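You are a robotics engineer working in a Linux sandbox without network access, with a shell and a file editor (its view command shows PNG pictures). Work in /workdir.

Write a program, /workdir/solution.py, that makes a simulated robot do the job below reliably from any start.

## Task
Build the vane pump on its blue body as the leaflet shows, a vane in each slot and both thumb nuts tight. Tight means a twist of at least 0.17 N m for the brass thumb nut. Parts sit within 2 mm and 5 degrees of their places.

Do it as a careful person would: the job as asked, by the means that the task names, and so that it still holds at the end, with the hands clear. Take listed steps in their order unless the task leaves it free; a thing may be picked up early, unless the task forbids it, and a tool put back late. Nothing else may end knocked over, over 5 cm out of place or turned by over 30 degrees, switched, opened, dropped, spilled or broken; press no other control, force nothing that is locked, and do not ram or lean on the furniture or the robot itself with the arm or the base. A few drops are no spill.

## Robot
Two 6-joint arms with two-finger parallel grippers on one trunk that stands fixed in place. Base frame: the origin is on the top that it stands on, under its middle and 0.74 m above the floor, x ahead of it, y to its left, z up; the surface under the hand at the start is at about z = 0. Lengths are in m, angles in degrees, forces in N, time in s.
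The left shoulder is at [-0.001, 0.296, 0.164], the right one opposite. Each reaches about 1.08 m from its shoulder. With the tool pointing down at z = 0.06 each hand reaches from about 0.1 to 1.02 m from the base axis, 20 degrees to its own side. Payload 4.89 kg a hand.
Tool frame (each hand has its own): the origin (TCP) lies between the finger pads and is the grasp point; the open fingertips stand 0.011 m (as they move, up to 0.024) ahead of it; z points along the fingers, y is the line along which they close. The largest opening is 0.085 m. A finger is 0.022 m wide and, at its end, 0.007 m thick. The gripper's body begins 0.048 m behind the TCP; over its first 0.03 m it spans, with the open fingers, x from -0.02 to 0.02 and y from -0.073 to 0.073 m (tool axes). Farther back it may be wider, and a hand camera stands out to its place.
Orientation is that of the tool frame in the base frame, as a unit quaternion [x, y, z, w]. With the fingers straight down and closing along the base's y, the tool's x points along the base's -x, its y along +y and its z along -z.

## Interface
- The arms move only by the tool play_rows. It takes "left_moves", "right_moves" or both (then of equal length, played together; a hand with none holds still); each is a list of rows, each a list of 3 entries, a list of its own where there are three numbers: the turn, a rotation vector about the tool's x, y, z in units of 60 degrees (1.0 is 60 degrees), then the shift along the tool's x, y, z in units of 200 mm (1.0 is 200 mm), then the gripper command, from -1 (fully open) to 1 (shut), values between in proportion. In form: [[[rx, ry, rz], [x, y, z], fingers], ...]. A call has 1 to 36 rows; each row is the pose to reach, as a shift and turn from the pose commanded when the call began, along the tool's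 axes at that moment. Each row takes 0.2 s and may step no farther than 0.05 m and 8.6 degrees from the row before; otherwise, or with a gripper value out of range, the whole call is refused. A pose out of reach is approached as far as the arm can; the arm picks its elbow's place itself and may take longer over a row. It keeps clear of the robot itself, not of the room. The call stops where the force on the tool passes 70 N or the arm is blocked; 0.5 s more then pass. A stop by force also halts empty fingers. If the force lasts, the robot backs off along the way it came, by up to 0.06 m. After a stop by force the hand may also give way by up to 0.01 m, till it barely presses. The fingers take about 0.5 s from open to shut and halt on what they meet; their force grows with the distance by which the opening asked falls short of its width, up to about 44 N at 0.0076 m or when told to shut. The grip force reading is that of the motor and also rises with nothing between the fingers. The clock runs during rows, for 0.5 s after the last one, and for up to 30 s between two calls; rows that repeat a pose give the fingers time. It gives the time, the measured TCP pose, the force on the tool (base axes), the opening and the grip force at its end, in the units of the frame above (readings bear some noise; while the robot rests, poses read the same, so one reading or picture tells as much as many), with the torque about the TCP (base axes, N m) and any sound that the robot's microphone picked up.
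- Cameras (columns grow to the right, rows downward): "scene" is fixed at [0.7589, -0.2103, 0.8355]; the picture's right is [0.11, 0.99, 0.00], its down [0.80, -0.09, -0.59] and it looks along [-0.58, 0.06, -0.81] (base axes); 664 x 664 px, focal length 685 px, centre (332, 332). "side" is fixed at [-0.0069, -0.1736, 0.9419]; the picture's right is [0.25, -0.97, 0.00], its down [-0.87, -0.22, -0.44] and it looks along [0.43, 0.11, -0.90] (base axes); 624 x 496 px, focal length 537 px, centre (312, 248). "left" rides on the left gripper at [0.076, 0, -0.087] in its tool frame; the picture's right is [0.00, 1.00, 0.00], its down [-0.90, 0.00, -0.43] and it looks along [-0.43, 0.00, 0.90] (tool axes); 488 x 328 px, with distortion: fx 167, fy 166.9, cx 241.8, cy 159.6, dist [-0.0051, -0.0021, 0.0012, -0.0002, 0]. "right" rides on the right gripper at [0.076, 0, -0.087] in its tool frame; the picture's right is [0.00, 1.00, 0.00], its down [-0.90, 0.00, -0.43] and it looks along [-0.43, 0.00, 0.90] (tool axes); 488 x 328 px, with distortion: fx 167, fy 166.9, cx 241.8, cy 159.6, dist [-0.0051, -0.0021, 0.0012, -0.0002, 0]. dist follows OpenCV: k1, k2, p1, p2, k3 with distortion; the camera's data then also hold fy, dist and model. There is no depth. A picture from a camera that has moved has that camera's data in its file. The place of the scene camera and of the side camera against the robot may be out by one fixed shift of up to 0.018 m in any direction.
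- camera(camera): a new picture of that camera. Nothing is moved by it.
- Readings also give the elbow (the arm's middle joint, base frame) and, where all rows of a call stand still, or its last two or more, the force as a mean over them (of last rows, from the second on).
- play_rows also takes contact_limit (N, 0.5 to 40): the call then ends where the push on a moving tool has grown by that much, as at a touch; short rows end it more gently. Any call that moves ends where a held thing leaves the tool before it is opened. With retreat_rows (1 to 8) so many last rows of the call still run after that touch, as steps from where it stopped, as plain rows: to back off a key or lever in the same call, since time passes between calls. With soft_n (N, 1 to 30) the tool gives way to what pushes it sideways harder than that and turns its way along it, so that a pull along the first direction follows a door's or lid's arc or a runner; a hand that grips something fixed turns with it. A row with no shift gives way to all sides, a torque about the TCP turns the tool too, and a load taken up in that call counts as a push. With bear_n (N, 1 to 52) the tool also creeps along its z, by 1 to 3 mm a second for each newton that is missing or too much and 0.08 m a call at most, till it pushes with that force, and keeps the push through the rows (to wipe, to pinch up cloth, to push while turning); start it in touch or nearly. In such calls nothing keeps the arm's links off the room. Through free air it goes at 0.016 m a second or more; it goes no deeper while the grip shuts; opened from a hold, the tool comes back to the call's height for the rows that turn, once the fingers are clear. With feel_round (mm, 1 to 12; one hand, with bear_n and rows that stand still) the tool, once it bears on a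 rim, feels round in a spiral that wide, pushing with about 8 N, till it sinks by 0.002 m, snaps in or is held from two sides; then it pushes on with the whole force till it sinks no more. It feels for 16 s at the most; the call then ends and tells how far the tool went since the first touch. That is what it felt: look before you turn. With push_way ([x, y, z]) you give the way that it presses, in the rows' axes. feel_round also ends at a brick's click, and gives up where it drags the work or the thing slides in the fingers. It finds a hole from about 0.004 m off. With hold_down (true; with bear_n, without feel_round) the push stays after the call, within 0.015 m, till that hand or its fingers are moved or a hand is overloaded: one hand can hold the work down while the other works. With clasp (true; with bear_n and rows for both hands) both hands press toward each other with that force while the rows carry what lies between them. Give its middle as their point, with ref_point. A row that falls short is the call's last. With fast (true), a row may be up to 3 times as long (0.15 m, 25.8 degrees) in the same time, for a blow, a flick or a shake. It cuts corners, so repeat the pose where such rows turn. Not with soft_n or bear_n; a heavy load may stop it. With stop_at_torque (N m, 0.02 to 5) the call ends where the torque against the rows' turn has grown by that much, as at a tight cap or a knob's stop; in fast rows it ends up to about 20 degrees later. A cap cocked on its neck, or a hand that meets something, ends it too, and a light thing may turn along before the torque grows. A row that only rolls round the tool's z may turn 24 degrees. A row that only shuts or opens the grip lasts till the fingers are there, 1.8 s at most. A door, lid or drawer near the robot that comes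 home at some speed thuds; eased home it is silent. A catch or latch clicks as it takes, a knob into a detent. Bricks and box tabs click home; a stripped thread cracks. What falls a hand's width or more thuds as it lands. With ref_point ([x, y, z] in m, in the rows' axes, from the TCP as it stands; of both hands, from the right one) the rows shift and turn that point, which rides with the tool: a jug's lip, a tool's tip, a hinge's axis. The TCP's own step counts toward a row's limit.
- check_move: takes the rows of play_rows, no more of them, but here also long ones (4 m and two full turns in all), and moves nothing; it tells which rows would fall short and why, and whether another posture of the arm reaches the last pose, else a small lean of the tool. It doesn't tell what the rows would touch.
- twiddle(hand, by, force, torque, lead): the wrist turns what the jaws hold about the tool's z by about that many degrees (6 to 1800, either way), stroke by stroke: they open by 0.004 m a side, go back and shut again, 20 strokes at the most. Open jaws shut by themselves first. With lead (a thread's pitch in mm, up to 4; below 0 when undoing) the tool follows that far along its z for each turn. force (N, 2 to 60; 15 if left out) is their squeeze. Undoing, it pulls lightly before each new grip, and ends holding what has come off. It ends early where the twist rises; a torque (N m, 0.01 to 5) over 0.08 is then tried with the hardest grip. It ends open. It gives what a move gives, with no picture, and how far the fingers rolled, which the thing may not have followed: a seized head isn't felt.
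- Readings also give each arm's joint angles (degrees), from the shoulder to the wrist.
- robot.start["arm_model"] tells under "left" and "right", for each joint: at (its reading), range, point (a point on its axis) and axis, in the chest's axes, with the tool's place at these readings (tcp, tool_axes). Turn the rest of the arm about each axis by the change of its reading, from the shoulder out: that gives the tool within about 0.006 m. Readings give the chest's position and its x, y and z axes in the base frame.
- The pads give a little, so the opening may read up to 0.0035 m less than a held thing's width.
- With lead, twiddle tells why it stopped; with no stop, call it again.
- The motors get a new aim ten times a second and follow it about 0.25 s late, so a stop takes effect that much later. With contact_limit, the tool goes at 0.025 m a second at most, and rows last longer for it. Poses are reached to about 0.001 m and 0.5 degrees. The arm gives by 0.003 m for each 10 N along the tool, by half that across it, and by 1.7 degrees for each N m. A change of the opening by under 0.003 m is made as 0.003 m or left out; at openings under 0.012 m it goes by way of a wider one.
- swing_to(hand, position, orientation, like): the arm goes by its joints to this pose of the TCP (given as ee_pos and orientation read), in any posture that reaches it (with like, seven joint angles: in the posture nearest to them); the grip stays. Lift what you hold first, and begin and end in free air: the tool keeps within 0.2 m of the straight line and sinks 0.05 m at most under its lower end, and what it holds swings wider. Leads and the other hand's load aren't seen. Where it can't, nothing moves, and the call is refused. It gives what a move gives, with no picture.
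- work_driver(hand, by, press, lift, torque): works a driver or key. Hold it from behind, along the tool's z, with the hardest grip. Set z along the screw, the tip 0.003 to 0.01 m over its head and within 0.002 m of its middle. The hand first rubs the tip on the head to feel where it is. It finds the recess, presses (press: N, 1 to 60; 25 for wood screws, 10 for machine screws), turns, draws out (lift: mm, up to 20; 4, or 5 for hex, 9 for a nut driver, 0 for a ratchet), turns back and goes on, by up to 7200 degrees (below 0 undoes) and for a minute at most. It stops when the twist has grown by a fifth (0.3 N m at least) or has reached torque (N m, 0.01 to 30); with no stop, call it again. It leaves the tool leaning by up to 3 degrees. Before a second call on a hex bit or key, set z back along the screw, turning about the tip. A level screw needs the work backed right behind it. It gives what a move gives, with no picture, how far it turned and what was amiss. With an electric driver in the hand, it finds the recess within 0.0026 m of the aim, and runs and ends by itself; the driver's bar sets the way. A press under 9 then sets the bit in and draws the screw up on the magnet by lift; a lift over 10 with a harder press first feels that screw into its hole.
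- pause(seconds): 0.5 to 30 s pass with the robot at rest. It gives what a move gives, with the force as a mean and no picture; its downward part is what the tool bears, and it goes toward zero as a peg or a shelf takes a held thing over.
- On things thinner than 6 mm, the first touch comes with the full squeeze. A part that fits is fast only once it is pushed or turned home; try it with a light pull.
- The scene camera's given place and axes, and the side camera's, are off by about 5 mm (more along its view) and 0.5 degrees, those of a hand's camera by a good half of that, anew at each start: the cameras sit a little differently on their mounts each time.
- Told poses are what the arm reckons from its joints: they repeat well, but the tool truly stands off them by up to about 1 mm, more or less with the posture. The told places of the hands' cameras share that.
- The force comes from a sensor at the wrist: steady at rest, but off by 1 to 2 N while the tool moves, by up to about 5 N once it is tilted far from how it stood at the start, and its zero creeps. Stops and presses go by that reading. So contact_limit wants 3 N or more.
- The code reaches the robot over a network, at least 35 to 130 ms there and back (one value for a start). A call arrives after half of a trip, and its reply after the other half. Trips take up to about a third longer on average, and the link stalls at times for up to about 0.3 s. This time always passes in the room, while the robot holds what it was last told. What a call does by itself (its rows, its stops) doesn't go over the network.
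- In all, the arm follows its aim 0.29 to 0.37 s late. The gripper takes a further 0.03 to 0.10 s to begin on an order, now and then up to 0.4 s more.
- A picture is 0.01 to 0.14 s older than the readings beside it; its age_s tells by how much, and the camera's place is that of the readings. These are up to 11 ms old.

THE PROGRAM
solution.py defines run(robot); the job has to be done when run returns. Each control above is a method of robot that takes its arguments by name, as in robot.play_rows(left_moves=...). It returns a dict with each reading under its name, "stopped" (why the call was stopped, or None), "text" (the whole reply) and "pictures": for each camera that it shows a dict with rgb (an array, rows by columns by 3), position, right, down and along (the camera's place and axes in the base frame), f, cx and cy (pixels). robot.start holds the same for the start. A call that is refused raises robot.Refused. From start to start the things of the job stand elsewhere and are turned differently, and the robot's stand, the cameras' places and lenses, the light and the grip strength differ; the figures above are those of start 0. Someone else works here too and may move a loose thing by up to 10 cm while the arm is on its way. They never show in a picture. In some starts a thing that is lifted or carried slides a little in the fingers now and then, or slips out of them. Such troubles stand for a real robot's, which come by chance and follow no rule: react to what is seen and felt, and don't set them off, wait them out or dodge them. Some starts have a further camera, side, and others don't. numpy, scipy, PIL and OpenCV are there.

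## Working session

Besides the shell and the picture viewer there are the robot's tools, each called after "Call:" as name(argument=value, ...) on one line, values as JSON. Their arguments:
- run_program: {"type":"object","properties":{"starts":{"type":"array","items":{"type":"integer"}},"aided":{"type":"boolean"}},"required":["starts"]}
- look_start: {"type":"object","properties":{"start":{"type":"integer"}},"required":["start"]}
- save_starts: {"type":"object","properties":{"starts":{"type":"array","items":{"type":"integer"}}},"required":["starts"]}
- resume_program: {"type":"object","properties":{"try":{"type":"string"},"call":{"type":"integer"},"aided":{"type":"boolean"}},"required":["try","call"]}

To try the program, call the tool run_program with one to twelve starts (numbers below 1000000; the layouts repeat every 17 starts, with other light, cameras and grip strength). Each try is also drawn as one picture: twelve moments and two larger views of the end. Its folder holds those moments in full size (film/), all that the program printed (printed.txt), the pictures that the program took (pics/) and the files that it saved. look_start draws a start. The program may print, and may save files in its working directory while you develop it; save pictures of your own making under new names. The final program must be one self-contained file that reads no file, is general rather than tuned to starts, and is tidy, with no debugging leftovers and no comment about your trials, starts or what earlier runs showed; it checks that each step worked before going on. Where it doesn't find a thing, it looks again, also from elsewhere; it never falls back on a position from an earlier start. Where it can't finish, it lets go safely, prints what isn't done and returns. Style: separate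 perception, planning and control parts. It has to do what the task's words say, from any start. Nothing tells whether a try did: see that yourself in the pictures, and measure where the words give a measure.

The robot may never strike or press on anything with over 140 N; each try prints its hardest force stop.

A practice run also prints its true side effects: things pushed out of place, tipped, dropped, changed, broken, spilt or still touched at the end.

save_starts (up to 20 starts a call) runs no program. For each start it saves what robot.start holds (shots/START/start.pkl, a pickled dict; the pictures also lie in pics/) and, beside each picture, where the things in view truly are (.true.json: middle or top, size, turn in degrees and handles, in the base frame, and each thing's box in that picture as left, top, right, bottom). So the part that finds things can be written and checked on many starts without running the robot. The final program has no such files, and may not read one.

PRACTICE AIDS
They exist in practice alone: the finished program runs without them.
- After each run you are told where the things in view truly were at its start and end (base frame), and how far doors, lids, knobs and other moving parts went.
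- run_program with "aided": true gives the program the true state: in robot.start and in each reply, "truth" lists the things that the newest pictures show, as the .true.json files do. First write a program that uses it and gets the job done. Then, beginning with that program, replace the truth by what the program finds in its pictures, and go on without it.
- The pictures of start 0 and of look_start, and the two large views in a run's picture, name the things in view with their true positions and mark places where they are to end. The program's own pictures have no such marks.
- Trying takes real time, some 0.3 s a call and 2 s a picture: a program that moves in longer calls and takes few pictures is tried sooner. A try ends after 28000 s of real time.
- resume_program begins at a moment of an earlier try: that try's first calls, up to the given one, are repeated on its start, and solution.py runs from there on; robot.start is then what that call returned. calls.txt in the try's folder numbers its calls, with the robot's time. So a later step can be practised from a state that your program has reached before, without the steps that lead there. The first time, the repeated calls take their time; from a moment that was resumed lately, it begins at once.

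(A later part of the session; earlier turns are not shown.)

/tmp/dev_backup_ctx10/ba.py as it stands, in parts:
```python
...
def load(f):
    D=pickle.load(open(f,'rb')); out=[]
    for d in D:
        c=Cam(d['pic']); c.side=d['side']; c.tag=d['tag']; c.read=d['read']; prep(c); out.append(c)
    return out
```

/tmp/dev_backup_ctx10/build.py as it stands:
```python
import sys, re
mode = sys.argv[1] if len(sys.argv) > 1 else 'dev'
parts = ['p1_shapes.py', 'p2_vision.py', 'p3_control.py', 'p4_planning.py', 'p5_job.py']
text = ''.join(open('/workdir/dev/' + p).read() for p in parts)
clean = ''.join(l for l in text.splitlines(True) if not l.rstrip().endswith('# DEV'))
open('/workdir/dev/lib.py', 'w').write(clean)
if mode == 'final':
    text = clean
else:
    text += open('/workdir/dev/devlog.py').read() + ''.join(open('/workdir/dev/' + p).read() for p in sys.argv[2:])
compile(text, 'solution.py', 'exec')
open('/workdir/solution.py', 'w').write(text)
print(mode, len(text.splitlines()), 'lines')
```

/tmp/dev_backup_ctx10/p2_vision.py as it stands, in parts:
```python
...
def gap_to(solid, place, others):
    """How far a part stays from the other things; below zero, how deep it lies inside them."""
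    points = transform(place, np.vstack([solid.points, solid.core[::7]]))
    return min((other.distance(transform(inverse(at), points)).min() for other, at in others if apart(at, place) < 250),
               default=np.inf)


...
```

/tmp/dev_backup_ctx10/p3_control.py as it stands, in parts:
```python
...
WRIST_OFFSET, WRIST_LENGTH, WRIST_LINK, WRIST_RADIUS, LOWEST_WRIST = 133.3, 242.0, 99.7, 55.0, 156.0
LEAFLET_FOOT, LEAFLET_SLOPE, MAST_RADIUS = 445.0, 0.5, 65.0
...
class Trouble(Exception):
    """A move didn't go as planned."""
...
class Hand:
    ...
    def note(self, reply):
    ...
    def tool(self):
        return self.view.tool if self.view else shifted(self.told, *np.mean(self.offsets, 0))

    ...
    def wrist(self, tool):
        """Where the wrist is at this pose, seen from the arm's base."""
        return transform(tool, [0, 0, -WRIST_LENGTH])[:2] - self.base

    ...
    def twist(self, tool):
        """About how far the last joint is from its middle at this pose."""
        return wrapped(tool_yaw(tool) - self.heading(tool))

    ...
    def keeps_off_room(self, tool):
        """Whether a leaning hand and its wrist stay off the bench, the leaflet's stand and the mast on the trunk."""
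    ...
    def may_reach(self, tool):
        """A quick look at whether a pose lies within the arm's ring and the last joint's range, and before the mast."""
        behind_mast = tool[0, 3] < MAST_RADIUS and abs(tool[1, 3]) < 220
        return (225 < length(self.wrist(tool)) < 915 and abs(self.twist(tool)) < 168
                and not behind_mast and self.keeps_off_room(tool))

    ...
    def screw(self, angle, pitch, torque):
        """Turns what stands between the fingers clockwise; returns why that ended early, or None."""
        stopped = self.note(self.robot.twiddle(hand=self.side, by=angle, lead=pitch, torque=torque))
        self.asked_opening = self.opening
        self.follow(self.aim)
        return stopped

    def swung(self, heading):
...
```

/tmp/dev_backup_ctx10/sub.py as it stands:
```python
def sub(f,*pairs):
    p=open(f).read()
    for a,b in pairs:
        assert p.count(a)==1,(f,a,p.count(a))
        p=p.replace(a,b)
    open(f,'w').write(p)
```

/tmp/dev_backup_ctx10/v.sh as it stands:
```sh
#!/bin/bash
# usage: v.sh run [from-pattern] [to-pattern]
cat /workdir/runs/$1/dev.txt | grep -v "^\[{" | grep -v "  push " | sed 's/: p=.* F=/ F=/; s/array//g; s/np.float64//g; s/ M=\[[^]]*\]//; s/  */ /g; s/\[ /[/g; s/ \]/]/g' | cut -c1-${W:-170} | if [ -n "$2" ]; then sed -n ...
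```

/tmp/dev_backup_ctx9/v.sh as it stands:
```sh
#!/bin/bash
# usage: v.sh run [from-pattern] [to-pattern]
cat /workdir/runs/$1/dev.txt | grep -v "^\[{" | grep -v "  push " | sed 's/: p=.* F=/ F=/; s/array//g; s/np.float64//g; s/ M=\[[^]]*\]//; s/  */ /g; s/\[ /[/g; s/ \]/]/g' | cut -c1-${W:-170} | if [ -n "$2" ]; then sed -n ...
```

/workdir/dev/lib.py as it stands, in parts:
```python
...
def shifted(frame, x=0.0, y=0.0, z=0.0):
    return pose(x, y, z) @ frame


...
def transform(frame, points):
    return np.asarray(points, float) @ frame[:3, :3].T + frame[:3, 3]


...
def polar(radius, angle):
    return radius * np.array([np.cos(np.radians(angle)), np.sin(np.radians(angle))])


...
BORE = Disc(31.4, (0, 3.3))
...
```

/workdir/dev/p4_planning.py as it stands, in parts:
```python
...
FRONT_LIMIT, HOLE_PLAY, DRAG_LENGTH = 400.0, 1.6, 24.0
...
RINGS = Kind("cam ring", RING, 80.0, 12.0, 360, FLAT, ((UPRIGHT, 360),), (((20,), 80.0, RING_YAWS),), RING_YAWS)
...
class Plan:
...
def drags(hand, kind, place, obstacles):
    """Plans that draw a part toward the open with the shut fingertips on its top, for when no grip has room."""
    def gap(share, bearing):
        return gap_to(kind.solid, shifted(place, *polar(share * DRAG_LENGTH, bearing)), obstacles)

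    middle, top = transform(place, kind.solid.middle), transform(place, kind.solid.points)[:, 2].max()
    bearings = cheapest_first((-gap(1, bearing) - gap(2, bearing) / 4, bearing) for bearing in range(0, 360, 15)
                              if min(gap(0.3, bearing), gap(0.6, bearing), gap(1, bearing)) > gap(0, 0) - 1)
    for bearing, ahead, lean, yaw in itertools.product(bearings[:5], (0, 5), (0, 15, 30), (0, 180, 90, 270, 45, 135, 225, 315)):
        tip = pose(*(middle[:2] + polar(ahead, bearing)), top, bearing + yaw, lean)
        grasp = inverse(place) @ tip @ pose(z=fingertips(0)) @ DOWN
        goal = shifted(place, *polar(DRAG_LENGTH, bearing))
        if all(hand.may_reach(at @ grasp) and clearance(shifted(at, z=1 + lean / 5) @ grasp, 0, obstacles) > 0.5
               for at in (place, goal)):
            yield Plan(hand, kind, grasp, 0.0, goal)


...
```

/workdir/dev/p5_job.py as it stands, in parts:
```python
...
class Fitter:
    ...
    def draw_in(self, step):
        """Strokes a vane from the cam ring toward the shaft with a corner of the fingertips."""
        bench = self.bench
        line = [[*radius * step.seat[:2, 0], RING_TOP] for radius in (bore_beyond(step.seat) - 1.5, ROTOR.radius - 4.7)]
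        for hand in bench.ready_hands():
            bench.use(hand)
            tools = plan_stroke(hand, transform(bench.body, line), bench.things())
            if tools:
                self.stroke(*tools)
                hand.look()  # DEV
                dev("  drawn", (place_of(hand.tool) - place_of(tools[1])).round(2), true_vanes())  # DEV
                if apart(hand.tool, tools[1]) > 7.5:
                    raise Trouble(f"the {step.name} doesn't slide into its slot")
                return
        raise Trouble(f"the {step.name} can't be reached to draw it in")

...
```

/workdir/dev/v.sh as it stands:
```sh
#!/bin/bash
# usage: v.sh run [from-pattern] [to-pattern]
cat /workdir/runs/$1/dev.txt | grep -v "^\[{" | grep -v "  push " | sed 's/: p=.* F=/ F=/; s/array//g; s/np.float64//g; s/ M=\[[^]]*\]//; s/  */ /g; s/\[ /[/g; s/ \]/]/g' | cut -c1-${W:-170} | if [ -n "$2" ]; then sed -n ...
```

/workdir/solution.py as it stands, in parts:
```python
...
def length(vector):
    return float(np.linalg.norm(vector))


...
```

```bash
cd /workdir/runs/044_start62 && ls film pics | head -40; sed -n 245,290p calls.txt | tr '\n' ';'
```

```text
film:
00_0s.png
01_86s.png
02_215s.png
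03_330s.png
04_641s.png
05_994s.png
06_1364s.png
07_1866s.png
08_2551s.png
09_2982s.png
10_3482s.png
11_3972s.png

pics:
000_left.json
000_left.png
000_right.json
000_right.png
000_scene.json
000_scene.png
000_side.json
000_side.png
001_left.json
001_left.png
002_right.json
002_right.png
015_left.json
015_left.png
018_left.json
018_left.png
022_left.json
022_left.png
025_left.json
025_left.png
029_left.json
029_left.png
034_left.json
034_left.png
037_left.json
245 380.1 s play_rows;246 381.7 s play_rows;247 381.9 s camera;248 382.1 s check_move;249 385.2 s play_rows;250 385.4 s camera;251 391.4 s play_rows;252 391.6 s camera;253 393.7 s play_rows;254 396.3 s play_rows;255 396.4 s check_move;256 399.2 s play_rows;257 399.4 s camera;258 399.6 s check_move;259 403.4 s play_rows;260 403.5 s camera;261 403.7 s check_move;262 407.4 s play_rows;263 407.6 s camera;264 414.4 s check_move;265 416.2 s play_rows;266 422.0 s play_rows;267 422.1 s camera;268 422.4 s check_move;269 426.5 s play_rows;270 432.3 s play_rows;271 432.5 s camera;272 434.3 s play_rows;273 438.9 s play_rows;274 439.0 s check_move;275 441.2 s play_rows;276 441.3 s camera;277 441.5 s check_move;278 444.7 s play_rows;279 444.8 s camera;280 446.3 s play_rows;281 446.5 s check_move;282 448.1 s play_rows;283 448.2 s camera;284 448.4 s check_move;285 451.6 s play_rows;286 451.7 s camera;287 453.2 s play_rows;288 453.4 s check_move;289 456.4 s play_rows;290 456.5 s camera;
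```

View /workdir/runs/044_start62/film.png

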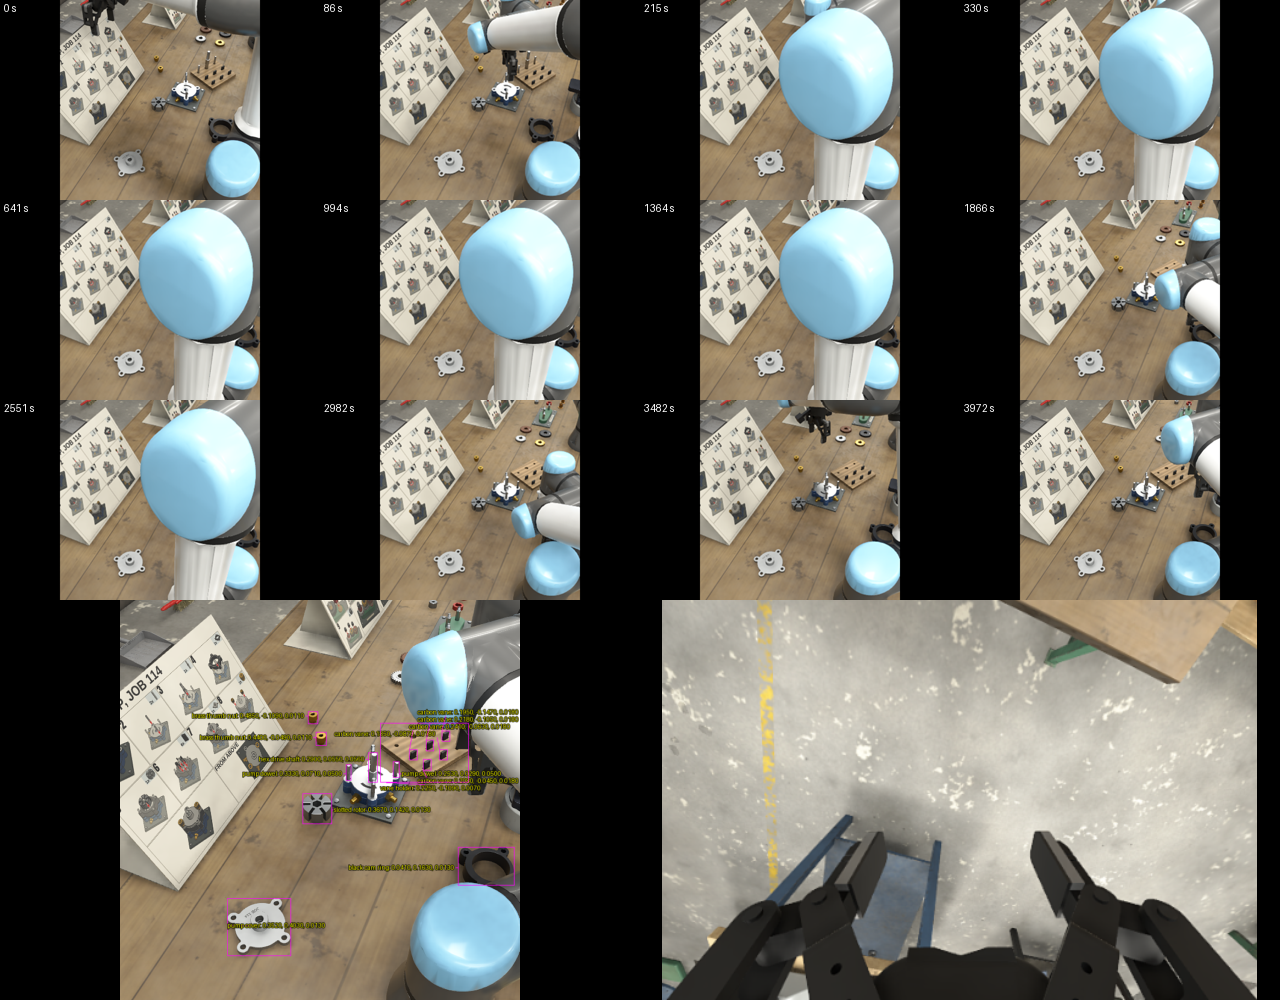

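```bash
cd /workdir/dev && grep -n "def gap_to" -A10 p2_vision.py && cat > /tmp/ed1.py <<'EOF'
from sub import sub
sub('p3_control.py',
 ('''        behind_mast = tool[0, 3] < MAST_RADIUS and abs(tool[1, 3]) < 220
''','''        behind_mast = max(tool[0, 3], (self.base + self.wrist(tool))[0] - WRIST_RADIUS) < MAST_RADIUS and abs(tool[1, 3]) < 220
'''))
sub('p4_planning.py',
 ('''    def gap(share, bearing):
        return gap_to(kind.solid, shifted(place, *polar(share * DRAG_LENGTH, bearing)), obstacles)

    middle, top = transform(place, kind.solid.middle), transform(place, kind.solid.points)[:, 2].max()
''','''    def gap(share, bearing):
        moved = shifted(place, *polar(share * DRAG_LENGTH, bearing))
        forward = transform(moved, kind.solid.points)[:, 0]
        return min(gap_to(kind.solid, moved, obstacles), forward.min() - MAST_RADIUS, LEAFLET_FOOT - forward.max())

    middle, top = transform(place, kind.solid.middle), transform(place, kind.solid.points)[:, 2].max()
    aheads = (BORE.radius + 3,) if kind is RINGS else (0, 5)
'''),
 ('''    for bearing, ahead, lean, yaw in itertools.product(bearings[:5], (0, 5), (0, 15, 30), (0, 180, 90, 270, 45, 135, 225, 315)):
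''','''    for bearing, ahead, lean, yaw in itertools.product(bearings[:5], aheads, (0, 15, 30), (0, 180, 90, 270, 45, 135, 225, 315)):
'''))
EOF
PYTHONPATH=. python /tmp/ed1.py && sed -i '$d' e10a.py && echo "DONE, TRAIL, BODY_AT = 3, (44., 165.), pose(290, 55, 0, -90)" >> e10a.py && python build.py dev e10a.py && python - <<'EOF'
import pickle,glob
s=pickle.load(open('/workdir/shots/0/start.pkl','rb'))
print(s['arm_model']['left']['point'][0], s['arm_model']['right']['point'][0])
EOF
grep -n "calibrated" /workdir/runs/044_start62/dev.txt | cut -c1-200
```

```text
319:def gap_to(solid, place, others):
320-    """How far a part stays from the other things; below zero, how deep it lies inside them."""
321-    points = transform(place, np.vstack([solid.points, solid.core[::7]]))
322-    return min((other.distance(transform(inverse(at), points)).min() for other, at in others if apart(at, place) < 250),
323-               default=np.inf)
324-
325-
326-def gap_below(solid, place, others):
327-    """How far a part floats above the bench and the other things."""
328-    return min(transform(place, solid.points)[:, 2].min(), gap_to(solid, place, others))
329-
dev 2311 lines
[0.06, 0.42, 0.0] [0.06, -0.42, 0.0]
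1:calibrated left 6 [289.56  54.72   0.  ] [-89.96   0.     0.  ] 0.77 [-0.0972  0.0989 -1.5305 -0.008   0.0026 -0.0048]
8:calibrated right 6 [290.8   55.14   0.  ] [-89.93   0.     0.  ] 0.77 [-0.4154 -1.5921  2.8879 -0.007   0.0006 -0.0002]
```

Call:
resume_program(try="044_start62", call=272, aided=true)

```text
start 62: the program ran to its end; ended at 748 s after 140 calls; force stops 0; side effects: none; picture: runs/048_start62/film.png
truly, at the start (base frame, m): pump dowel middle [0.283, -0.087, 0.029], turned 151.0 degrees; pump dowel middle [0.237, -0.171, 0.029], turned 151.0 degrees; hex drive shaft middle [0.26, -0.129, 0.053], turned -119.0 degrees; slotted rotor middle [0.367, 0.142, 0.013], turned -156.0 degrees; carbon vane middle [0.208, -0.045, 0.018], turned -119.0 degrees; carbon vane middle [0.185, -0.087, 0.018], turned -119.0 degrees; carbon vane middle [0.162, -0.129, 0.018], turned -119.0 degrees; carbon vane middle [0.241, -0.063, 0.018], turned -119.0 degrees; carbon vane middle [0.218, -0.105, 0.018], turned -119.0 degrees; carbon vane middle [0.195, -0.147, 0.018], turned -119.0 degrees; black cam ring middle [0.119, 0.168, 0.013], turned 132.0 degrees; pump cover middle [0.352, 0.403, 0.013], turned 62.0 degrees; brass thumb nut middle [0.44, -0.049, 0.011], turned 157.0 degrees; brass thumb nut middle [0.485, -0.109, 0.011], turned 158.0 degrees; vane pump leaflet middle [0.603, 0.184, 0.133], turned -91.0 degrees; bright steel gear middle [0.35, -0.34, 0.006], turned -91.0 degrees
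truly, at the end (base frame, m): pump dowel middle [0.333, 0.07, 0.05], turned 180.0 degrees; pump dowel middle [0.253, 0.029, 0.05], turned 180.0 degrees; hex drive shaft middle [0.29, 0.055, 0.056], turned -90.0 degrees; slotted rotor middle [0.367, 0.142, 0.013], turned -156.0 degrees; carbon vane middle [0.208, -0.045, 0.018], turned -119.0 degrees; carbon vane middle [0.185, -0.087, 0.018], turned -119.0 degrees; carbon vane middle [0.162, -0.129, 0.018], turned -119.0 degrees; carbon vane middle [0.241, -0.063, 0.018], turned -119.0 degrees; carbon vane middle [0.218, -0.105, 0.018], turned -119.0 degrees; carbon vane middle [0.195, -0.147, 0.018], turned -119.0 degrees; black cam ring middle [0.293, 0.055, 0.053], turned -90.0 degrees; pump cover middle [0.352, 0.403, 0.013], turned 62.0 degrees; brass thumb nut middle [0.44, -0.049, 0.011], turned 157.0 degrees; brass thumb nut middle [0.485, -0.109, 0.011], turned 158.0 degrees; vane holder middle [0.225, -0.109, 0.007], turned -119.0 degrees; vane pump leaflet middle [0.603, 0.184, 0.133], turned -91.0 degrees
fitted
```

```bash
cd /workdir/dev && W=200 ./v.sh 048_start62 | head -50
```

```text
cal [289.57 54.8 0.] [-89.95 0. 0.] 0.6896591077900552
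cal [290.78 55.12 0.] [-89.86 0. 0.] 0.6866278007374813
== cam ring 
 stock [44. 165.] [14, 15]
kit [('[54.42 263.17 0.] [87.44 0. 0.]', 0.16), ('[25.09 -21.11 0.] [-179.97 0. 0.]', 0.16)]
 fits rotor [14, 15] [([42, 193, 26], 90, 0.17, 140), ([43, 195, 26], 87, 0.14, 138), ([76, 166, 26], 90, 0.12, 175), ([66, 171, 26], 90, 0.12, 177)] T [([367, 142, 13], 0)]
 fits cover [14, 15] [([49, 165, 12], 0, 0.2, 705), ([50, 163, 12], 0, 0.19, 704), ([48, 165, 16], 4, 0.19, 707), ([44, 172, 26], 16, 0.18, 724)] T [([352, 403, 13], 0)]
 fits thumb nut [14, 15] [] T [([440, -49, 11], 0), ([485, -109, 11], 0)]
 fits thumb nut [14, 15] [] T [([440, -49, 11], 0), ([485, -109, 11], 0)]
 fits cam ring [14, 15] [([44, 165, 13], 0, 0.76, 903), ([44, 165, 14], 1, 0.72, 905), ([44, 165, 13], 0, 0.43, 902), ([44, 165, 13], 0, 0.42, 902)] T [([41, 163, 13], 0)]
 fits cam ring [16, 17] [([44, 165, 13], 0, 0.69, 808), ([44, 165, 13], 0, 0.67, 809), ([44, 165, 14], 1, 0.65, 808), ([44, 165, 14], 1, 0.65, 808)] T [([41, 163, 13], 0)]
 => [44.03 165.18 0.35] [139.92 -0.28 0.15] 0.76 T d=[-1.3 -0.1 -0.4] yaw=0 tilt=0
 pinches {'left': 3, 'right': 5} spots 8
 plan right grasp [-1.33 -4.22 28.57] [-107.5 54.77 0.] w 80.0 goal [280. 215.12 0.] [137.5 0. 0.] drop 0.0 leans 55 55
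 located 18 [43.53 165.39 0.35] [139.87 -0.28 0.15] 0.78 455 T d=[-0.8 -0.3 -0.4] yaw=0 tilt=0
 located 19 [43.79 165.58 0.35] [139.9 -0.28 0.15] 0.77 862 T d=[-1.1 -0.5 -0.4] yaw=0 tilt=0
 572.4 r shut F=[-0.5 -0.8 4.2] w=80.0 g=28.7 
 587.3 r set down [-0.08 -0.43 1.32] [0.12 -0.11 0.05] F=[1.1 0.1 -3.7] w=80.0 g=29.0 
 588.5 r opened F=[0. 0.1 0.1] w=85.1 g=0.2 
 stock [280. 215.] [20, 21, 22]
kit [('[433.11 141.26 0.] [89.99 0. 0.]', 0.23), ('[433.34 192.18 0.] [89.42 0. 0.]', 0.22)]
 check cam ring [280. 215.] 0.78 1357
 fits rotor [20, 21, 22] [([367, 142, 13], 0, 0.85, 687), ([368, 141, 12], 1, 0.82, 688), ([333, 124, 20], 0, 0.22, 663), ([347, 146, 26], 90, 0.2, 266)] T [([367, 142, 13], 0)]
 fits rotor [23, 24, 25] [([367, 142, 13], 0, 0.86, 672), ([367, 142, 13], 0, 0.82, 673), ([367, 142, 13], 0, 0.81, 672), ([367, 142, 13], 0, 0.81, 672)] T [([367, 142, 13], 0)]
 => [367.17 141.77 0.3] [24.4 -0.25 -0.13] 0.86 T d=[-0.1 0.2 -0.3] yaw=-0 tilt=0
 fits cover [20, 21, 22] [([372, 371, 12], 0, 0.19, 686), ([369, 373, 12], 0, 0.17, 689), ([325, 366, 12], 0, 0.17, 694), ([325, 367, 12], 0, 0.16, 697)] T [([352, 403, 13], 0)]
 fits thumb nut [20, 21, 22] [([228, -17, 18], 180, 0.14, 105), ([227, -16, 18], 90, 0.12, 131), ([228, -17, 18], 90, 0.12, 132), ([219, -14, 18], 90, 0.09, 142)] T [([440, -49, 11], 0), ([485, -109, 
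 fits thumb nut [20, 21, 22] [([228, -17, 18], 180, 0.14, 105), ([227, -16, 18], 90, 0.12, 131), ([228, -17, 18], 90, 0.12, 132), ([219, -14, 18], 90, 0.09, 142)] T [([440, -49, 11], 0), ([485, -109, 
== cam ring 
 plan left grasp [0. 0. 25.15] [165. 0. 0.] w 80.0 goal [289.57 54.8 40.] [-89.95 0. 0.] drop 0 leans 0 0
 located 26 [278.84 215.09 0.] [137.37 0. 0.] 0.81 446 T d=[1. -0.1 0.] yaw=-0 tilt=0
 located 27 [279.07 214.78 0.] [137.35 0. 0.] 0.78 859 T d=[0.8 0.2 0.] yaw=-0 tilt=0
 705.2 l shut F=[-1.7 1.1 0.8] w=79.6 g=29.1 
 in hand 28 [-0.05 -0.15 0.] [0.12 0. 0.] 0.72 350 T d=[-0.2 0.3 -0.1] yaw=-0 tilt=0
 in hand 29 [-0.5 0.15 0.67] [0.08 0. 0.05] 0.78 349 T d=[0.2 -0.7 0.3] yaw=0 tilt=0
 before entry False [-0.45 -0.22 47.03] [-0.07 -0.02 0.02]
 722.1 l inserted foot [-0.15 -0.02 0.63] [-0.07 -0.02 0.02] F=[0.5 1.1 -5.6] w=79.6 g=29.1 ["stopped in row 19 (left hand): the force on the tool changed by as much as was asked; the commanded pose n
 723.3 l opened F=[0.5 1.1 -0.7] w=85.1 g=0.0 
 743.1 l pressed, proud -0.99 F=[0.6 0.9 -0.5] w=0.0 g=18.9 
 inspected 30 [0.04 0.19 0.] [0.07 0. 0.] 0.76 349 T d=[0.7 0.2 0.] yaw=-0 tilt=0
```

```bash
cd /workdir/dev && cat p2_vision.py && cat build.py
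```

```text
# ====================================================================================== PERCEPTION

def twisted(frame, step):
    """The frame shifted and turned along its own axes by a step of three shifts (mm) and three turns (rad)."""
    change = np.eye(4)
    change[:3, :3] = Rotation.from_rotvec(step[3:]).as_matrix()
    change[:3, 3] = step[:3]
    return frame @ change


class Mount:
    """Where a hand's camera sits on the tool: as told, and as calibration has corrected it."""

    TOLD = pose(76.35, 0, -86.6) @ pose(pitch=-25.5) @ pose(yaw=90)
    SPREAD = np.r_[[3.0] * 3, np.radians([0.35] * 3)]

    def __init__(self):
        self.reset()

    def reset(self):
        self.error = np.zeros(6)
        self.calibrated = False


class View:
    """One picture with its camera."""

    def __init__(self, picture, mount=None, opening=None):
        self.told = np.eye(4)
        u, _, vt = np.linalg.svd(np.c_[picture["right"], picture["down"], picture["along"]])
        self.told[:3, :3] = u @ vt
        self.told[:3, 3] = np.array(picture["position"]) * 1000
        self.focal = np.array([picture["f"], picture.get("fy", picture["f"])])
        self.centre = np.array([picture["cx"], picture["cy"]])
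        self.distortion = np.array(picture.get("dist", np.zeros(5)), float)
        self.mount, self.opening = mount or Mount(), opening
        self.tool = self.told @ inverse(Mount.TOLD)
        self.rgb = picture["rgb"]
        self.image = cv2.GaussianBlur(self.rgb.astype(np.float32), (0, 0), 0.6)
        slopes = np.linalg.norm(self.image[:, 1:] - self.image[:, :-1], axis=-1)
        self.grain = max(1.5, float(np.median(slopes)))
        self._free = {}

    @property
    def camera(self):
        return twisted(self.told, self.mount.error)

    @property
    def eye(self):
        return place_of(self.camera)

    def pixels(self, local):
        x, y = (local[..., k] / np.maximum(local[..., 2], 1.0) for k in (0, 1))
        k1, k2, p1, p2, k3 = self.distortion
        r2 = np.minimum(x * x + y * y, 5.0)
        radial = 1 + r2 * (k1 + r2 * (k2 + r2 * k3))
        return self.centre + self.focal * np.stack([x * radial + 2 * p1 * x * y + p2 * (r2 + 2 * x * x),
                                                    y * radial + p1 * (r2 + 2 * y * y) + 2 * p2 * x * y], -1)

    def project(self, points):
        return self.pixels(transform(inverse(self.camera), points))

    @property
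    def middle(self):
        """The spot on the bench in the middle of what the camera sees past the fingers."""
        ray = self.camera[:3, :3] @ [0, -0.3, 1]
        return (self.eye - ray * self.eye[2] / min(ray[2], -0.5))[:2]

    def free(self):
        """The mask of the pixels that show the room and not the picture's border or the hand itself."""
        known = self.mount.calibrated
        if known not in self._free:
            covered = np.zeros(self.rgb.shape[:2], np.uint8)
            if self.opening is not None:
                for hull in gripper_hulls(self.opening):
                    corners = self.project(transform(self.tool, hull)).astype(np.float32)
                    cv2.fillConvexPoly(covered, np.round(cv2.convexHull(corners)).astype(np.int32), 1)
            covered[[0, -1]] = covered[:, [0, -1]] = 1
            self._free[known] = cv2.dilate(covered, np.ones((3, 3), np.uint8), iterations=2 if known else 7) == 0
        return self._free[known]

    def without(self, things):
        """The same view, blind to the edges of these (solid, pose) pairs."""
        free, rows = self.free().astype(np.uint8), visible_edges(things, ORIGIN, self, faint=True)
        for one, other in zip(*(np.round(self.project(rows[:, :3] + side * rows[:, 3:6])).astype(int).tolist()
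                                for side in (-1.8, 1.8))):
            cv2.line(free, one, other, 0, 2)
        view = copy.copy(self)
        view._free = {self.mount.calibrated: free > 0}
        return view

    def shows(self, uv):
        height, width = self.rgb.shape[:2]
        column, row = (np.clip(np.round(uv[..., k]), 0, size - 1).astype(int) for k, size in enumerate((width, height)))
        return self.free()[row, column]

    def colours(self, uv, interpolation=cv2.INTER_LINEAR):
        uv = np.asarray(uv, np.float32)
        return cv2.remap(self.image, uv[..., 0], uv[..., 1], interpolation, borderMode=cv2.BORDER_REPLICATE)

    def tones(self, uv):
        """Rows of warmth and lightness for these spots, against those of the wood that fills most of the picture."""
        spots, whole = (np.c_[(rgb[:, 0] - rgb[:, 2]) / (rgb.sum(1) + 15), rgb.sum(1)]
                        for rgb in (self.colours(uv[None])[0], self.image[self.free()][::20]))
        warmth, lightness = np.percentile(whole, 65, axis=0)
        return (spots - [warmth, 0]) / [1, lightness]

    def nearest_edges(self, uv, normals, reach):
        """Along each normal, the offset and the strength of the clearest edge within reach (pixels)."""
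        offsets = np.arange(-reach - 1, reach + 1.01, 0.25)
        line = uv[:, None] + offsets[:, None] * normals[:, None]
        beside = 0.7 * left_of(normals)[:, None]
        one, other = (self.colours(line + side * beside, cv2.INTER_CUBIC) for side in (1, -1))
        profile, offsets = (one + other) / 2, offsets[2:-2]
        slope = np.linalg.norm(profile[:, 4:] - profile[:, :-4], axis=-1)
        askew = np.linalg.norm(one - other, axis=-1)[:, 2:-2] / 1.4
        peaks = (slope[:, 1:-1] >= slope[:, :-2]) & (slope[:, 1:-1] >= slope[:, 2:]) & (slope > 1.5 * askew)[:, 1:-1]
        merit = np.sqrt(slope[:, 1:-1]) * peaks * np.exp(-0.5 * (offsets[1:-1] / reach) ** 2)
        rows, best = np.arange(len(uv)), merit.argmax(1) + 1
        before, at, after = (slope[rows, best + k] for k in (-1, 0, 1))
        fine = np.clip(0.5 * (before - after) / np.minimum(before - 2 * at + after, -1e-6), -1, 1)
        return offsets[best] + 0.25 * fine, at * peaks[rows, best - 1]


@dataclass
class Fit:
    """A pose with the share of the model's edges that the pictures bear out, and how many were in sight."""
    pose: np.ndarray
    score: float
    seen: float


def visible_edges(pieces, frame, view, others=(), faint=False):
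    """The edges of a group of (solid, pose in the frame) that a view shows, as rows in that frame."""
    eye = transform(inverse(frame), view.eye)
    blockers = list(pieces) + [(solid, inverse(frame) @ place) for solid, place in others]
    found = []
    for index, (solid, place) in enumerate(pieces):
        rows = solid.look(frame @ place).edges(transform(inverse(place), eye), faint)
        rows[:, :3], rows[:, 3:6] = transform(place, rows[:, :3]), rows[:, 3:6] @ place[:3, :3].T
        rows = rows[view.shows(view.project(transform(frame, rows[:, :3])))]
        for other, (blocker, at) in enumerate(blockers):
            if other != index and len(rows):
                back, margin = inverse(at), -0.15 if other < len(pieces) else 1.0
                rows = rows[~blocker.hides(transform(back, rows[:, :3]), transform(back, eye), margin)]
        found.append(rows)
    return np.vstack(found)


def match_edges(rows, frame, view, reach):
    """For each edge point: its distance from the picture's edge, its weight, and that distance's
    change with the frame's own six motions and with those of the camera."""
    relative = inverse(view.camera) @ frame
    local = transform(relative, rows[:, :3])
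    uv = view.pixels(local)
    along = view.pixels(local + 0.1 * rows[:, 3:6] @ relative[:3, :3].T) - uv
    stretch = np.maximum(np.linalg.norm(along, axis=1), 1e-9)
    normals = left_of(along) / stretch[:, None]
    offset, strength = view.nearest_edges(uv, normals, reach)
    scaled = normals * view.focal / local[:, 2:]
    gradient = np.c_[scaled, -(scaled * local[:, :2]).sum(1) / local[:, 2]]
    own = gradient @ relative[:3, :3]
    weight = rows[:, 6] * np.minimum(1, stretch * 10 * local[:, 2] / view.focal[0])
    clarity = np.clip((strength / view.grain - 1.5) / 5, 0, 1)
    return (offset, weight, clarity, np.c_[own, np.cross(rows[:, :3], own)], -np.c_[gradient, np.cross(local, gradient)])


FLAT = (10.0, 10.0, 0, 0, 0, 10.0)
ROUND = (10.0, 10.0, 0, 0, 0, 0)
GUIDED = (10.0, 10.0, 0, 0, 0, 2.0)
TUMBLED = (10.0, 10.0, 5.0, 15.0, 15.0, 10.0)
NEARLY = (0.3, 0.3, 0.15, 0.7, 0.7, 0.7)
WIDE, NARROW = (4, 3, 2, 1.5, 1.2, 1.2), (2, 1.5, 1.2, 1.2)


def fit_pose(pieces, frame, views, spread=FLAT, others=(), reaches=WIDE, calibrate=False):
    """Moves the frame until the model's edges lie on those of the pictures.

    spread tells how far the frame may be off along and about its own axes; 0 holds that motion fixed.
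    With calibrate, the mount of the views' camera is fitted along with it.
    """
    mount = views[0].mount
    sigma = np.r_[spread[:3], np.radians(spread[3:]), Mount.SPREAD * calibrate]
    free = sigma > 0
    moved = np.zeros(6)
    for count, reach in enumerate(reaches + (1.2,)):
        if count % 3 == 0:
            edges = [(visible_edges(pieces, frame, view, others), view) for view in views]
        matches = [match_edges(rows, frame, view, reach) for rows, view in edges if len(rows)]
        if not matches:
            return Fit(frame, 0.0, 0.0)
        offset, weight, clarity, by_frame, by_camera = (np.concatenate(part) for part in zip(*matches))
        if count == len(reaches):
            break
        jacobian = np.c_[by_frame, by_camera][:, free]
        stiffness, away, step = 1 / sigma[free] ** 2, np.r_[moved, mount.error][free], np.zeros(free.sum())
        for _ in range(4):
            trust = weight * clarity / (1 + ((offset - jacobian @ step) / max(0.35, reach / 3)) ** 2)
            step = np.linalg.solve((jacobian.T * trust) @ jacobian + np.diag(stiffness),
                                   (jacobian.T * trust) @ offset - stiffness * away)
        full = np.zeros(12)
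        full[free] = step
        frame, moved, mount.error = twisted(frame, full[:6]), moved + full[:6], mount.error + full[6:]
    agreement = np.minimum(1, 2.5 * clarity) * np.exp(-0.5 * (offset / 0.6) ** 2)
    return Fit(frame, float(weight @ agreement / weight.sum()), float(weight.sum()))


def direction_field(view, xs, ys, height):
    """The picture laid out on a level plane, as edge directions (doubled angles), and the mask of what is seen."""
    grid = np.stack([*np.meshgrid(xs, ys), np.full((len(ys), len(xs)), height)], -1)
    uv = view.project(grid)
    seen = view.shows(uv)
    flat = view.colours(uv)
    gradient = cv2.Sobel(flat, cv2.CV_32F, 1, 0) / 8 + 1j * cv2.Sobel(flat, cv2.CV_32F, 0, 1) / 8
    density = np.maximum(*(np.linalg.norm(np.gradient(uv, axis=k), axis=-1) for k in (0, 1)))
    floor = (3.0 * view.grain * np.minimum(density, 1.5)) ** 2
    return (gradient ** 2).sum(-1) / ((abs(gradient) ** 2).sum(-1) + floor) * seen, seen


def rims_from_above(pieces):
    """The level edges of a group of solids on the bench, seen from high above."""
    rows = []
    for solid, place in pieces:
        own = solid.look(place).edges(transform(inverse(place), [0, 0, 3000.0]))
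        rows.append(np.c_[transform(place, own[:, :3]), own[:, 3:6] @ place[:3, :3].T, own[:, 6]])
    rows = np.vstack(rows)
    return rows[(abs(rows[:, 5]) < 0.5) & (rows[:, 2] > 1.0)]


def merit_maps(pieces, views, centre, half):
    """For a group of solids on the bench within a square: the grid's xs and ys, and a function of the group's yaw
    that tells for each cell how well the directions of its edges match those in the pictures."""
    rows = rims_from_above(pieces)
    radius = np.linalg.norm(rows[:, :2], axis=1).max()
    cell = float(np.clip(1.1 * views[0].eye[2] / views[0].focal[0], 0.9, 2.0))
    size = fft.next_fast_len(int(2 * (half + radius) / cell))
    xs, ys = (centre[k] + (np.arange(size) - size // 2) * cell for k in (0, 1))
    inside = np.outer(abs(ys - centre[1]) <= half, abs(xs - centre[0]) <= half)
    levels = np.round(rows[:, 2] / 4)
    spectra = {}
    for level in np.unique(levels):
        fields, seen = zip(*(direction_field(view, xs, ys, rows[levels == level, 2].mean()) for view in views))
        directions = np.sum(fields, 0) / np.maximum(np.sum(seen, 0), len(views) / 2)
        blurred = cv2.GaussianBlur(np.dstack([directions.real, directions.imag]).astype(np.float32), (0, 0), 0.7)
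        spectra[level] = fft.fft2(blurred[..., 0] + 1j * blurred[..., 1])

    def merits(yaw):
        turn = np.exp(1j * np.radians(yaw))
        spots = (rows[:, 0] + 1j * rows[:, 1]) * turn / cell
        normals = 1j * (rows[:, 3] + 1j * rows[:, 4]) * turn
        total = 0
        for level, spectrum in spectra.items():
            template, own = np.zeros((size, size), np.complex64), levels == level
            np.add.at(template, (np.round(spots.imag[own]).astype(int), np.round(spots.real[own]).astype(int)),
                      (normals ** 2 * rows[:, 6])[own])
            total = total + spectrum * np.conj(fft.fft2(template))
        return np.where(inside, fft.ifft2(total).real / rows[:, 6].sum(), -1.0)

    return xs, ys, merits


def search_poses(pieces, views, centre, half, yaws, count, sectors=1):
    """For each sector of the yaws, a list of the likeliest poses within a square, each with its merit."""
    xs, ys, merits = merit_maps(pieces, views, centre, half)
    spacing = max(8.0, np.linalg.norm(rims_from_above(pieces)[:, :2], axis=1).max() / 3)
    lists = []
    for sector in np.array_split(yaws, sectors):
        best, best_yaw = np.full((len(ys), len(xs)), -1.0), np.zeros((len(ys), len(xs)))
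        for yaw in sector:
            merit = merits(yaw)
            best_yaw[merit > best], best = yaw, np.maximum(best, merit)
        lists.append([])
        for _ in range(count):
            row, column = np.unravel_index(best.argmax(), best.shape)
            lists[-1].append((float(best[row, column]), pose(xs[column], ys[row], 0, best_yaw[row, column])))
            best[np.hypot(xs - xs[column], (ys - ys[row])[:, None]) < spacing] = -1
    return lists


def search_yaws(pieces, period):
    reach = max(np.linalg.norm(transform(place, solid.points)[:, :2], axis=1).max() for solid, place in pieces)
    return np.arange(0, period, np.clip(300 / reach, 4, 12)) if period else [0]


def covers(solid, place, spot):
    """Whether a solid takes up this spot on the bench."""
    local = transform(inverse(place), [place_of(spot) + [0, 0, 3]])
    return min(solid.distance(local)[0], length(local[0, :2]) - 5) < 3


def distinct(fits, spacing):
    """The fits that lie at least this far from all that come before them."""
    return [fit for n, fit in enumerate(fits) if all(apart(fit.pose, better.pose) > spacing for better in fits[:n])]


def find_poses(pieces, views, period, spread=FLAT, others=(), count=3):
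    """Fits of a group of solids that looks the same after a turn by period, the best first and no two alike."""
    yaws = search_yaws(pieces, period)
    outline = rims_from_above(pieces)[:, 6].sum()
    guesses = [(merit, guess, view) for view in views
               for merit, guess in search_poses(pieces, [view], view.middle, 0.9 * view.eye[2], yaws, count)[0]
               if not any(covers(solid, place, guess) for solid, place in others)]
    fits = []
    for _, guess, view in sorted(guesses, key=lambda found: -found[0])[:6 * count]:
        fit = fit_pose(pieces, guess, [view], spread, others)
        fits.append(Fit(fit.pose, fit.score * min(1.0, fit.seen / (0.8 * outline)), fit.seen))
    return distinct(best_first(fits), 18)


def fit_part(solid, place, views, spread, others, reaches=WIDE):
    """Fits one part in any attitude; spread holds for level axes through its middle."""
    frame = pose(*transform(place, solid.middle))
    fit = fit_pose([(solid, inverse(frame) @ place)], frame, views, spread, others, reaches)
    return Fit(fit.pose @ inverse(frame) @ place, fit.score, fit.seen)


def gap_to(solid, place, others):
    """How far a part stays from the other things; below zero, how deep it lies inside them."""
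    points = transform(place, np.vstack([solid.points, solid.core[::7]]))
    return min((other.distance(transform(inverse(at), points)).min() for other, at in others if apart(at, place) < 250),
               default=np.inf)


def gap_below(solid, place, others):
    """How far a part floats above the bench and the other things."""
    return min(transform(place, solid.points)[:, 2].min(), gap_to(solid, place, others))


def colours_on(solid, place, views, others):
    """Rows of warmth and lightness from all that the pictures show of a part's upper side."""
    tones = [np.zeros((0, 2))]
    for view in views:
        points = transform(place, solid.look(place).upper_side(place))
        points = points[view.shows(view.project(points))]
        for other, at in others:
            if len(points):
                points = points[~other.hides(transform(inverse(at), points), transform(inverse(at), view.eye), 0)]
        if len(points):
            tones.append(view.tones(view.project(points)))
    return np.vstack(tones)


def is_brass(warmth, lightness):
    return (warmth > 0.05) | (lightness > 1.3) & (warmth > -0.02)


def colour_share(solid, place, views, others):
    """How much of a part's upper side has its colour: brass is yellower than wood, and all else is greyer, but not blue."""
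    warmth, lightness = colours_on(solid, place, views, others).T
    matches = is_brass(warmth, lightness) if solid is NUT else warmth < -0.05
    if solid in (VANE, RING):
        matches &= (lightness < 0.85) & (warmth > -0.24)
    elif solid.look(place) is not solid:
        matches &= lightness > 0.85
    return float(matches.mean()) if len(matches) else 0.0


def stands_out(solid, place, views, others):
    """How clearly the colour changes beyond both ends of a part that lies, as it doesn't along an edge or a seam."""
    if abs(place[2, 2]) > 0.8:
        return 1.0
    own, *beyond = (colours_on(solid, place @ pose(z=end * solid.height), views, others) for end in (0, -1, 1))
    changes = [length((np.median(tones, 0) - np.median(own, 0)) / [0.08, 0.3]) if len(tones) and len(own) else 0.8
               for tones in beyond]
    return float(np.minimum(changes, 1.0).mean())


def evidence(solid, place, views, others, blinded=None):
    """How well the pictures bear out a part at this pose, by its edges and its colour.

    With views that are blinded to the other things, edges that those explain count for nothing.
    """
    whole = fit_pose([(solid, ORIGIN)], place, views, FLAT, others, ())
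    own = fit_pose([(solid, ORIGIN)], place, blinded, FLAT, others, ()) if blinded else whole
    edges = own.score * min(1.0, own.seen / max(0.7 * whole.seen, 15 * len(views)))
    colour = min(1.0, 0.2 + 1.3 * colour_share(solid, place, views, others))
    return Fit(place, edges * colour * stands_out(solid, place, views, others), whole.seen)


def nut_poses(attitudes, place, views):
    """The poses at which a nut rests in the middle of the brass near this pose. Its gleam alone misleads."""
    middle, level = transform(place, NUT.middle), transform(place, NUT.points)[:, 2].min()
    patch = np.array([(x, y, 0) for x in range(-20, 21, 2) for y in range(-20, 21, 2) if np.hypot(x, y) <= 20])
    for _ in range(3):
        brass = np.mean([is_brass(*view.tones(view.project(middle + patch)).T) for view in views], 0) ** 2
        middle = middle + brass @ patch / max(brass.sum(), 1.0)
    return [pose(*middle[:2], level, yaw) @ NUT.resting(turn) for turn, period in attitudes
            for yaw in range(0, period or 1, 20)]


def best_first(fits):
    return sorted(fits, key=lambda fit: -fit.score)


def resting_fits(solid, attitudes, views, areas, others, is_plausible=lambda place: True, guesses=()):
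    """Fits of a part that may lie anyhow, the best first: within areas, each a centre, a half width and a height,
    or near one of the guessed poses."""
    blinded = [view.without(others) for view in views]

    def judged(places, *spreads, penalty=0.0):
        for spread in spreads:
            places = [fit_part(solid, place, views, spread, others).pose for place in places]
        fits = [evidence(solid, place, views, others, blinded) for place in places]
        return best_first(Fit(fit.pose, fit.score - penalty, fit.seen) for fit in fits)

    def may_be(place):
        return (is_plausible(place) and abs(gap_below(solid, place, others)) < 8
                and colour_share(solid, place, views, others) > 0.2)

    found = []
    for (turn, period), (centre, half, level) in itertools.product(attitudes, areas):
        pieces = [(solid, shifted(solid.resting(turn), z=level))]
        sectors = max(1, period // 90)
        for frames in search_poses(pieces, blinded, centre, half, search_yaws(pieces, period), 14, sectors):
            found += itertools.islice(filter(may_be, (frame @ pieces[0][1] for _, frame in frames)), 2 + 2 // sectors)
    fits = judged(found, FLAT)
    if solid is NUT:
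        fits = judged([place for fit in distinct(fits, 25)[:3] for place in nut_poses(attitudes, fit.pose, views)], FLAT)
    guessed = [fit.pose for fit in judged(guesses)[:3]]
    fits += judged([fit.pose for fit in fits[:6]] + guessed, TUMBLED, TUMBLED, penalty=0.05) + judged(guessed, NEARLY)
    return best_first(fit for fit in fits if abs(gap_below(solid, fit.pose, others)) < 2)
import sys, re
mode = sys.argv[1] if len(sys.argv) > 1 else 'dev'
parts = ['p1_shapes.py', 'p2_vision.py', 'p3_control.py', 'p4_planning.py', 'p5_job.py']
text = ''.join(open('/workdir/dev/' + p).read() for p in parts)
clean = ''.join(l for l in text.splitlines(True) if not l.rstrip().endswith('# DEV'))
open('/workdir/dev/lib.py', 'w').write(clean)
if mode == 'final':
    text = clean
else:
    text += open('/workdir/dev/devlog.py').read() + ''.join(open('/workdir/dev/' + p).read() for p in sys.argv[2:])
compile(text, 'solution.py', 'exec')
open('/workdir/solution.py', 'w').write(text)
print(mode, len(text.splitlines()), 'lines')
```

```bash
cd /workdir/dev && cat > /tmp/ed2.py <<'EOF'
from sub import sub
sub('p2_vision.py',
 ('def resting_fits(solid, attitudes, views, areas, others, is_plausible=lambda place: True, guesses=()):',
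  'def resting_fits(solid, attitudes, views, areas, others, is_plausible, guesses):'))
sub('p3_control.py',
 ('''        behind_mast = max(tool[0, 3], (self.base + self.wrist(tool))[0] - WRIST_RADIUS) < MAST_RADIUS and abs(tool[1, 3]) < 220
        return (225 < length(self.wrist(tool)) < 915 and abs(self.twist(tool)) < 168
                and not behind_mast and self.keeps_off_room(tool))
''','''        wrist = self.wrist(tool)
        behind_mast = max(tool[0, 3], self.base[0] + wrist[0] - WRIST_RADIUS) < MAST_RADIUS and abs(tool[1, 3]) < 220
        return 225 < length(wrist) < 915 and abs(self.twist(tool)) < 168 and not behind_mast and self.keeps_off_room(tool)
'''),
 ('''        stopped = self.note(self.robot.twiddle(hand=self.side, by=angle, lead=pitch, torque=torque))
''','''        try:
            stopped = self.note(self.robot.twiddle(hand=self.side, by=angle, lead=pitch, torque=torque))
        except self.robot.Refused as refusal:
            raise Trouble(f"a turn of the {self.side} wrist was refused: {refusal}") from refusal
'''))
sub('p4_planning.py',
 ('''    aheads = (BORE.radius + 3,) if kind is RINGS else (0, 5)
''','''    aheads, yaws = (BORE.radius + 3,) if kind is RINGS else (0, 5), (0, 180, 90, 270, 45, 135, 225, 315)
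'''),
 ('''(0, 15, 30), (0, 180, 90, 270, 45, 135, 225, 315)):''','''(0, 15, 30), yaws):'''))
sub('p5_job.py',
 ('''raise Trouble(f"the {step.name} doesn't slide into its slot")''','''raise Trouble("the stroke toward the shaft was stopped early")'''))
EOF
PYTHONPATH=. python /tmp/ed2.py && python build.py final && awk 'length>124' ../solution.py | wc -l; python -m pyflakes ../solution.py 2>&1 | head; grep -n "dev(\|say(\|DEV\|true_\|truth\|traceback" ../solution.py; python - <<'EOF'
import ast,re
src=open('/workdir/solution.py').read()
t=ast.parse(src)
names=set()
for n in ast.walk(t):
    if isinstance(n,(ast.FunctionDef,ast.ClassDef)): names.add(n.name)
for n in t.body:
    if isinstance(n,ast.Assign):
        for x in ast.walk(n.targets[0]):
            if isinstance(x,ast.Name): names.add(x.id)
for n in sorted(names):
    if len(re.findall(r'\b'+n+r'\b',src))<2: print('unused',n)
EOF
```

```text
final 2157 lines
1
python3.13: No module named pyflakes
```

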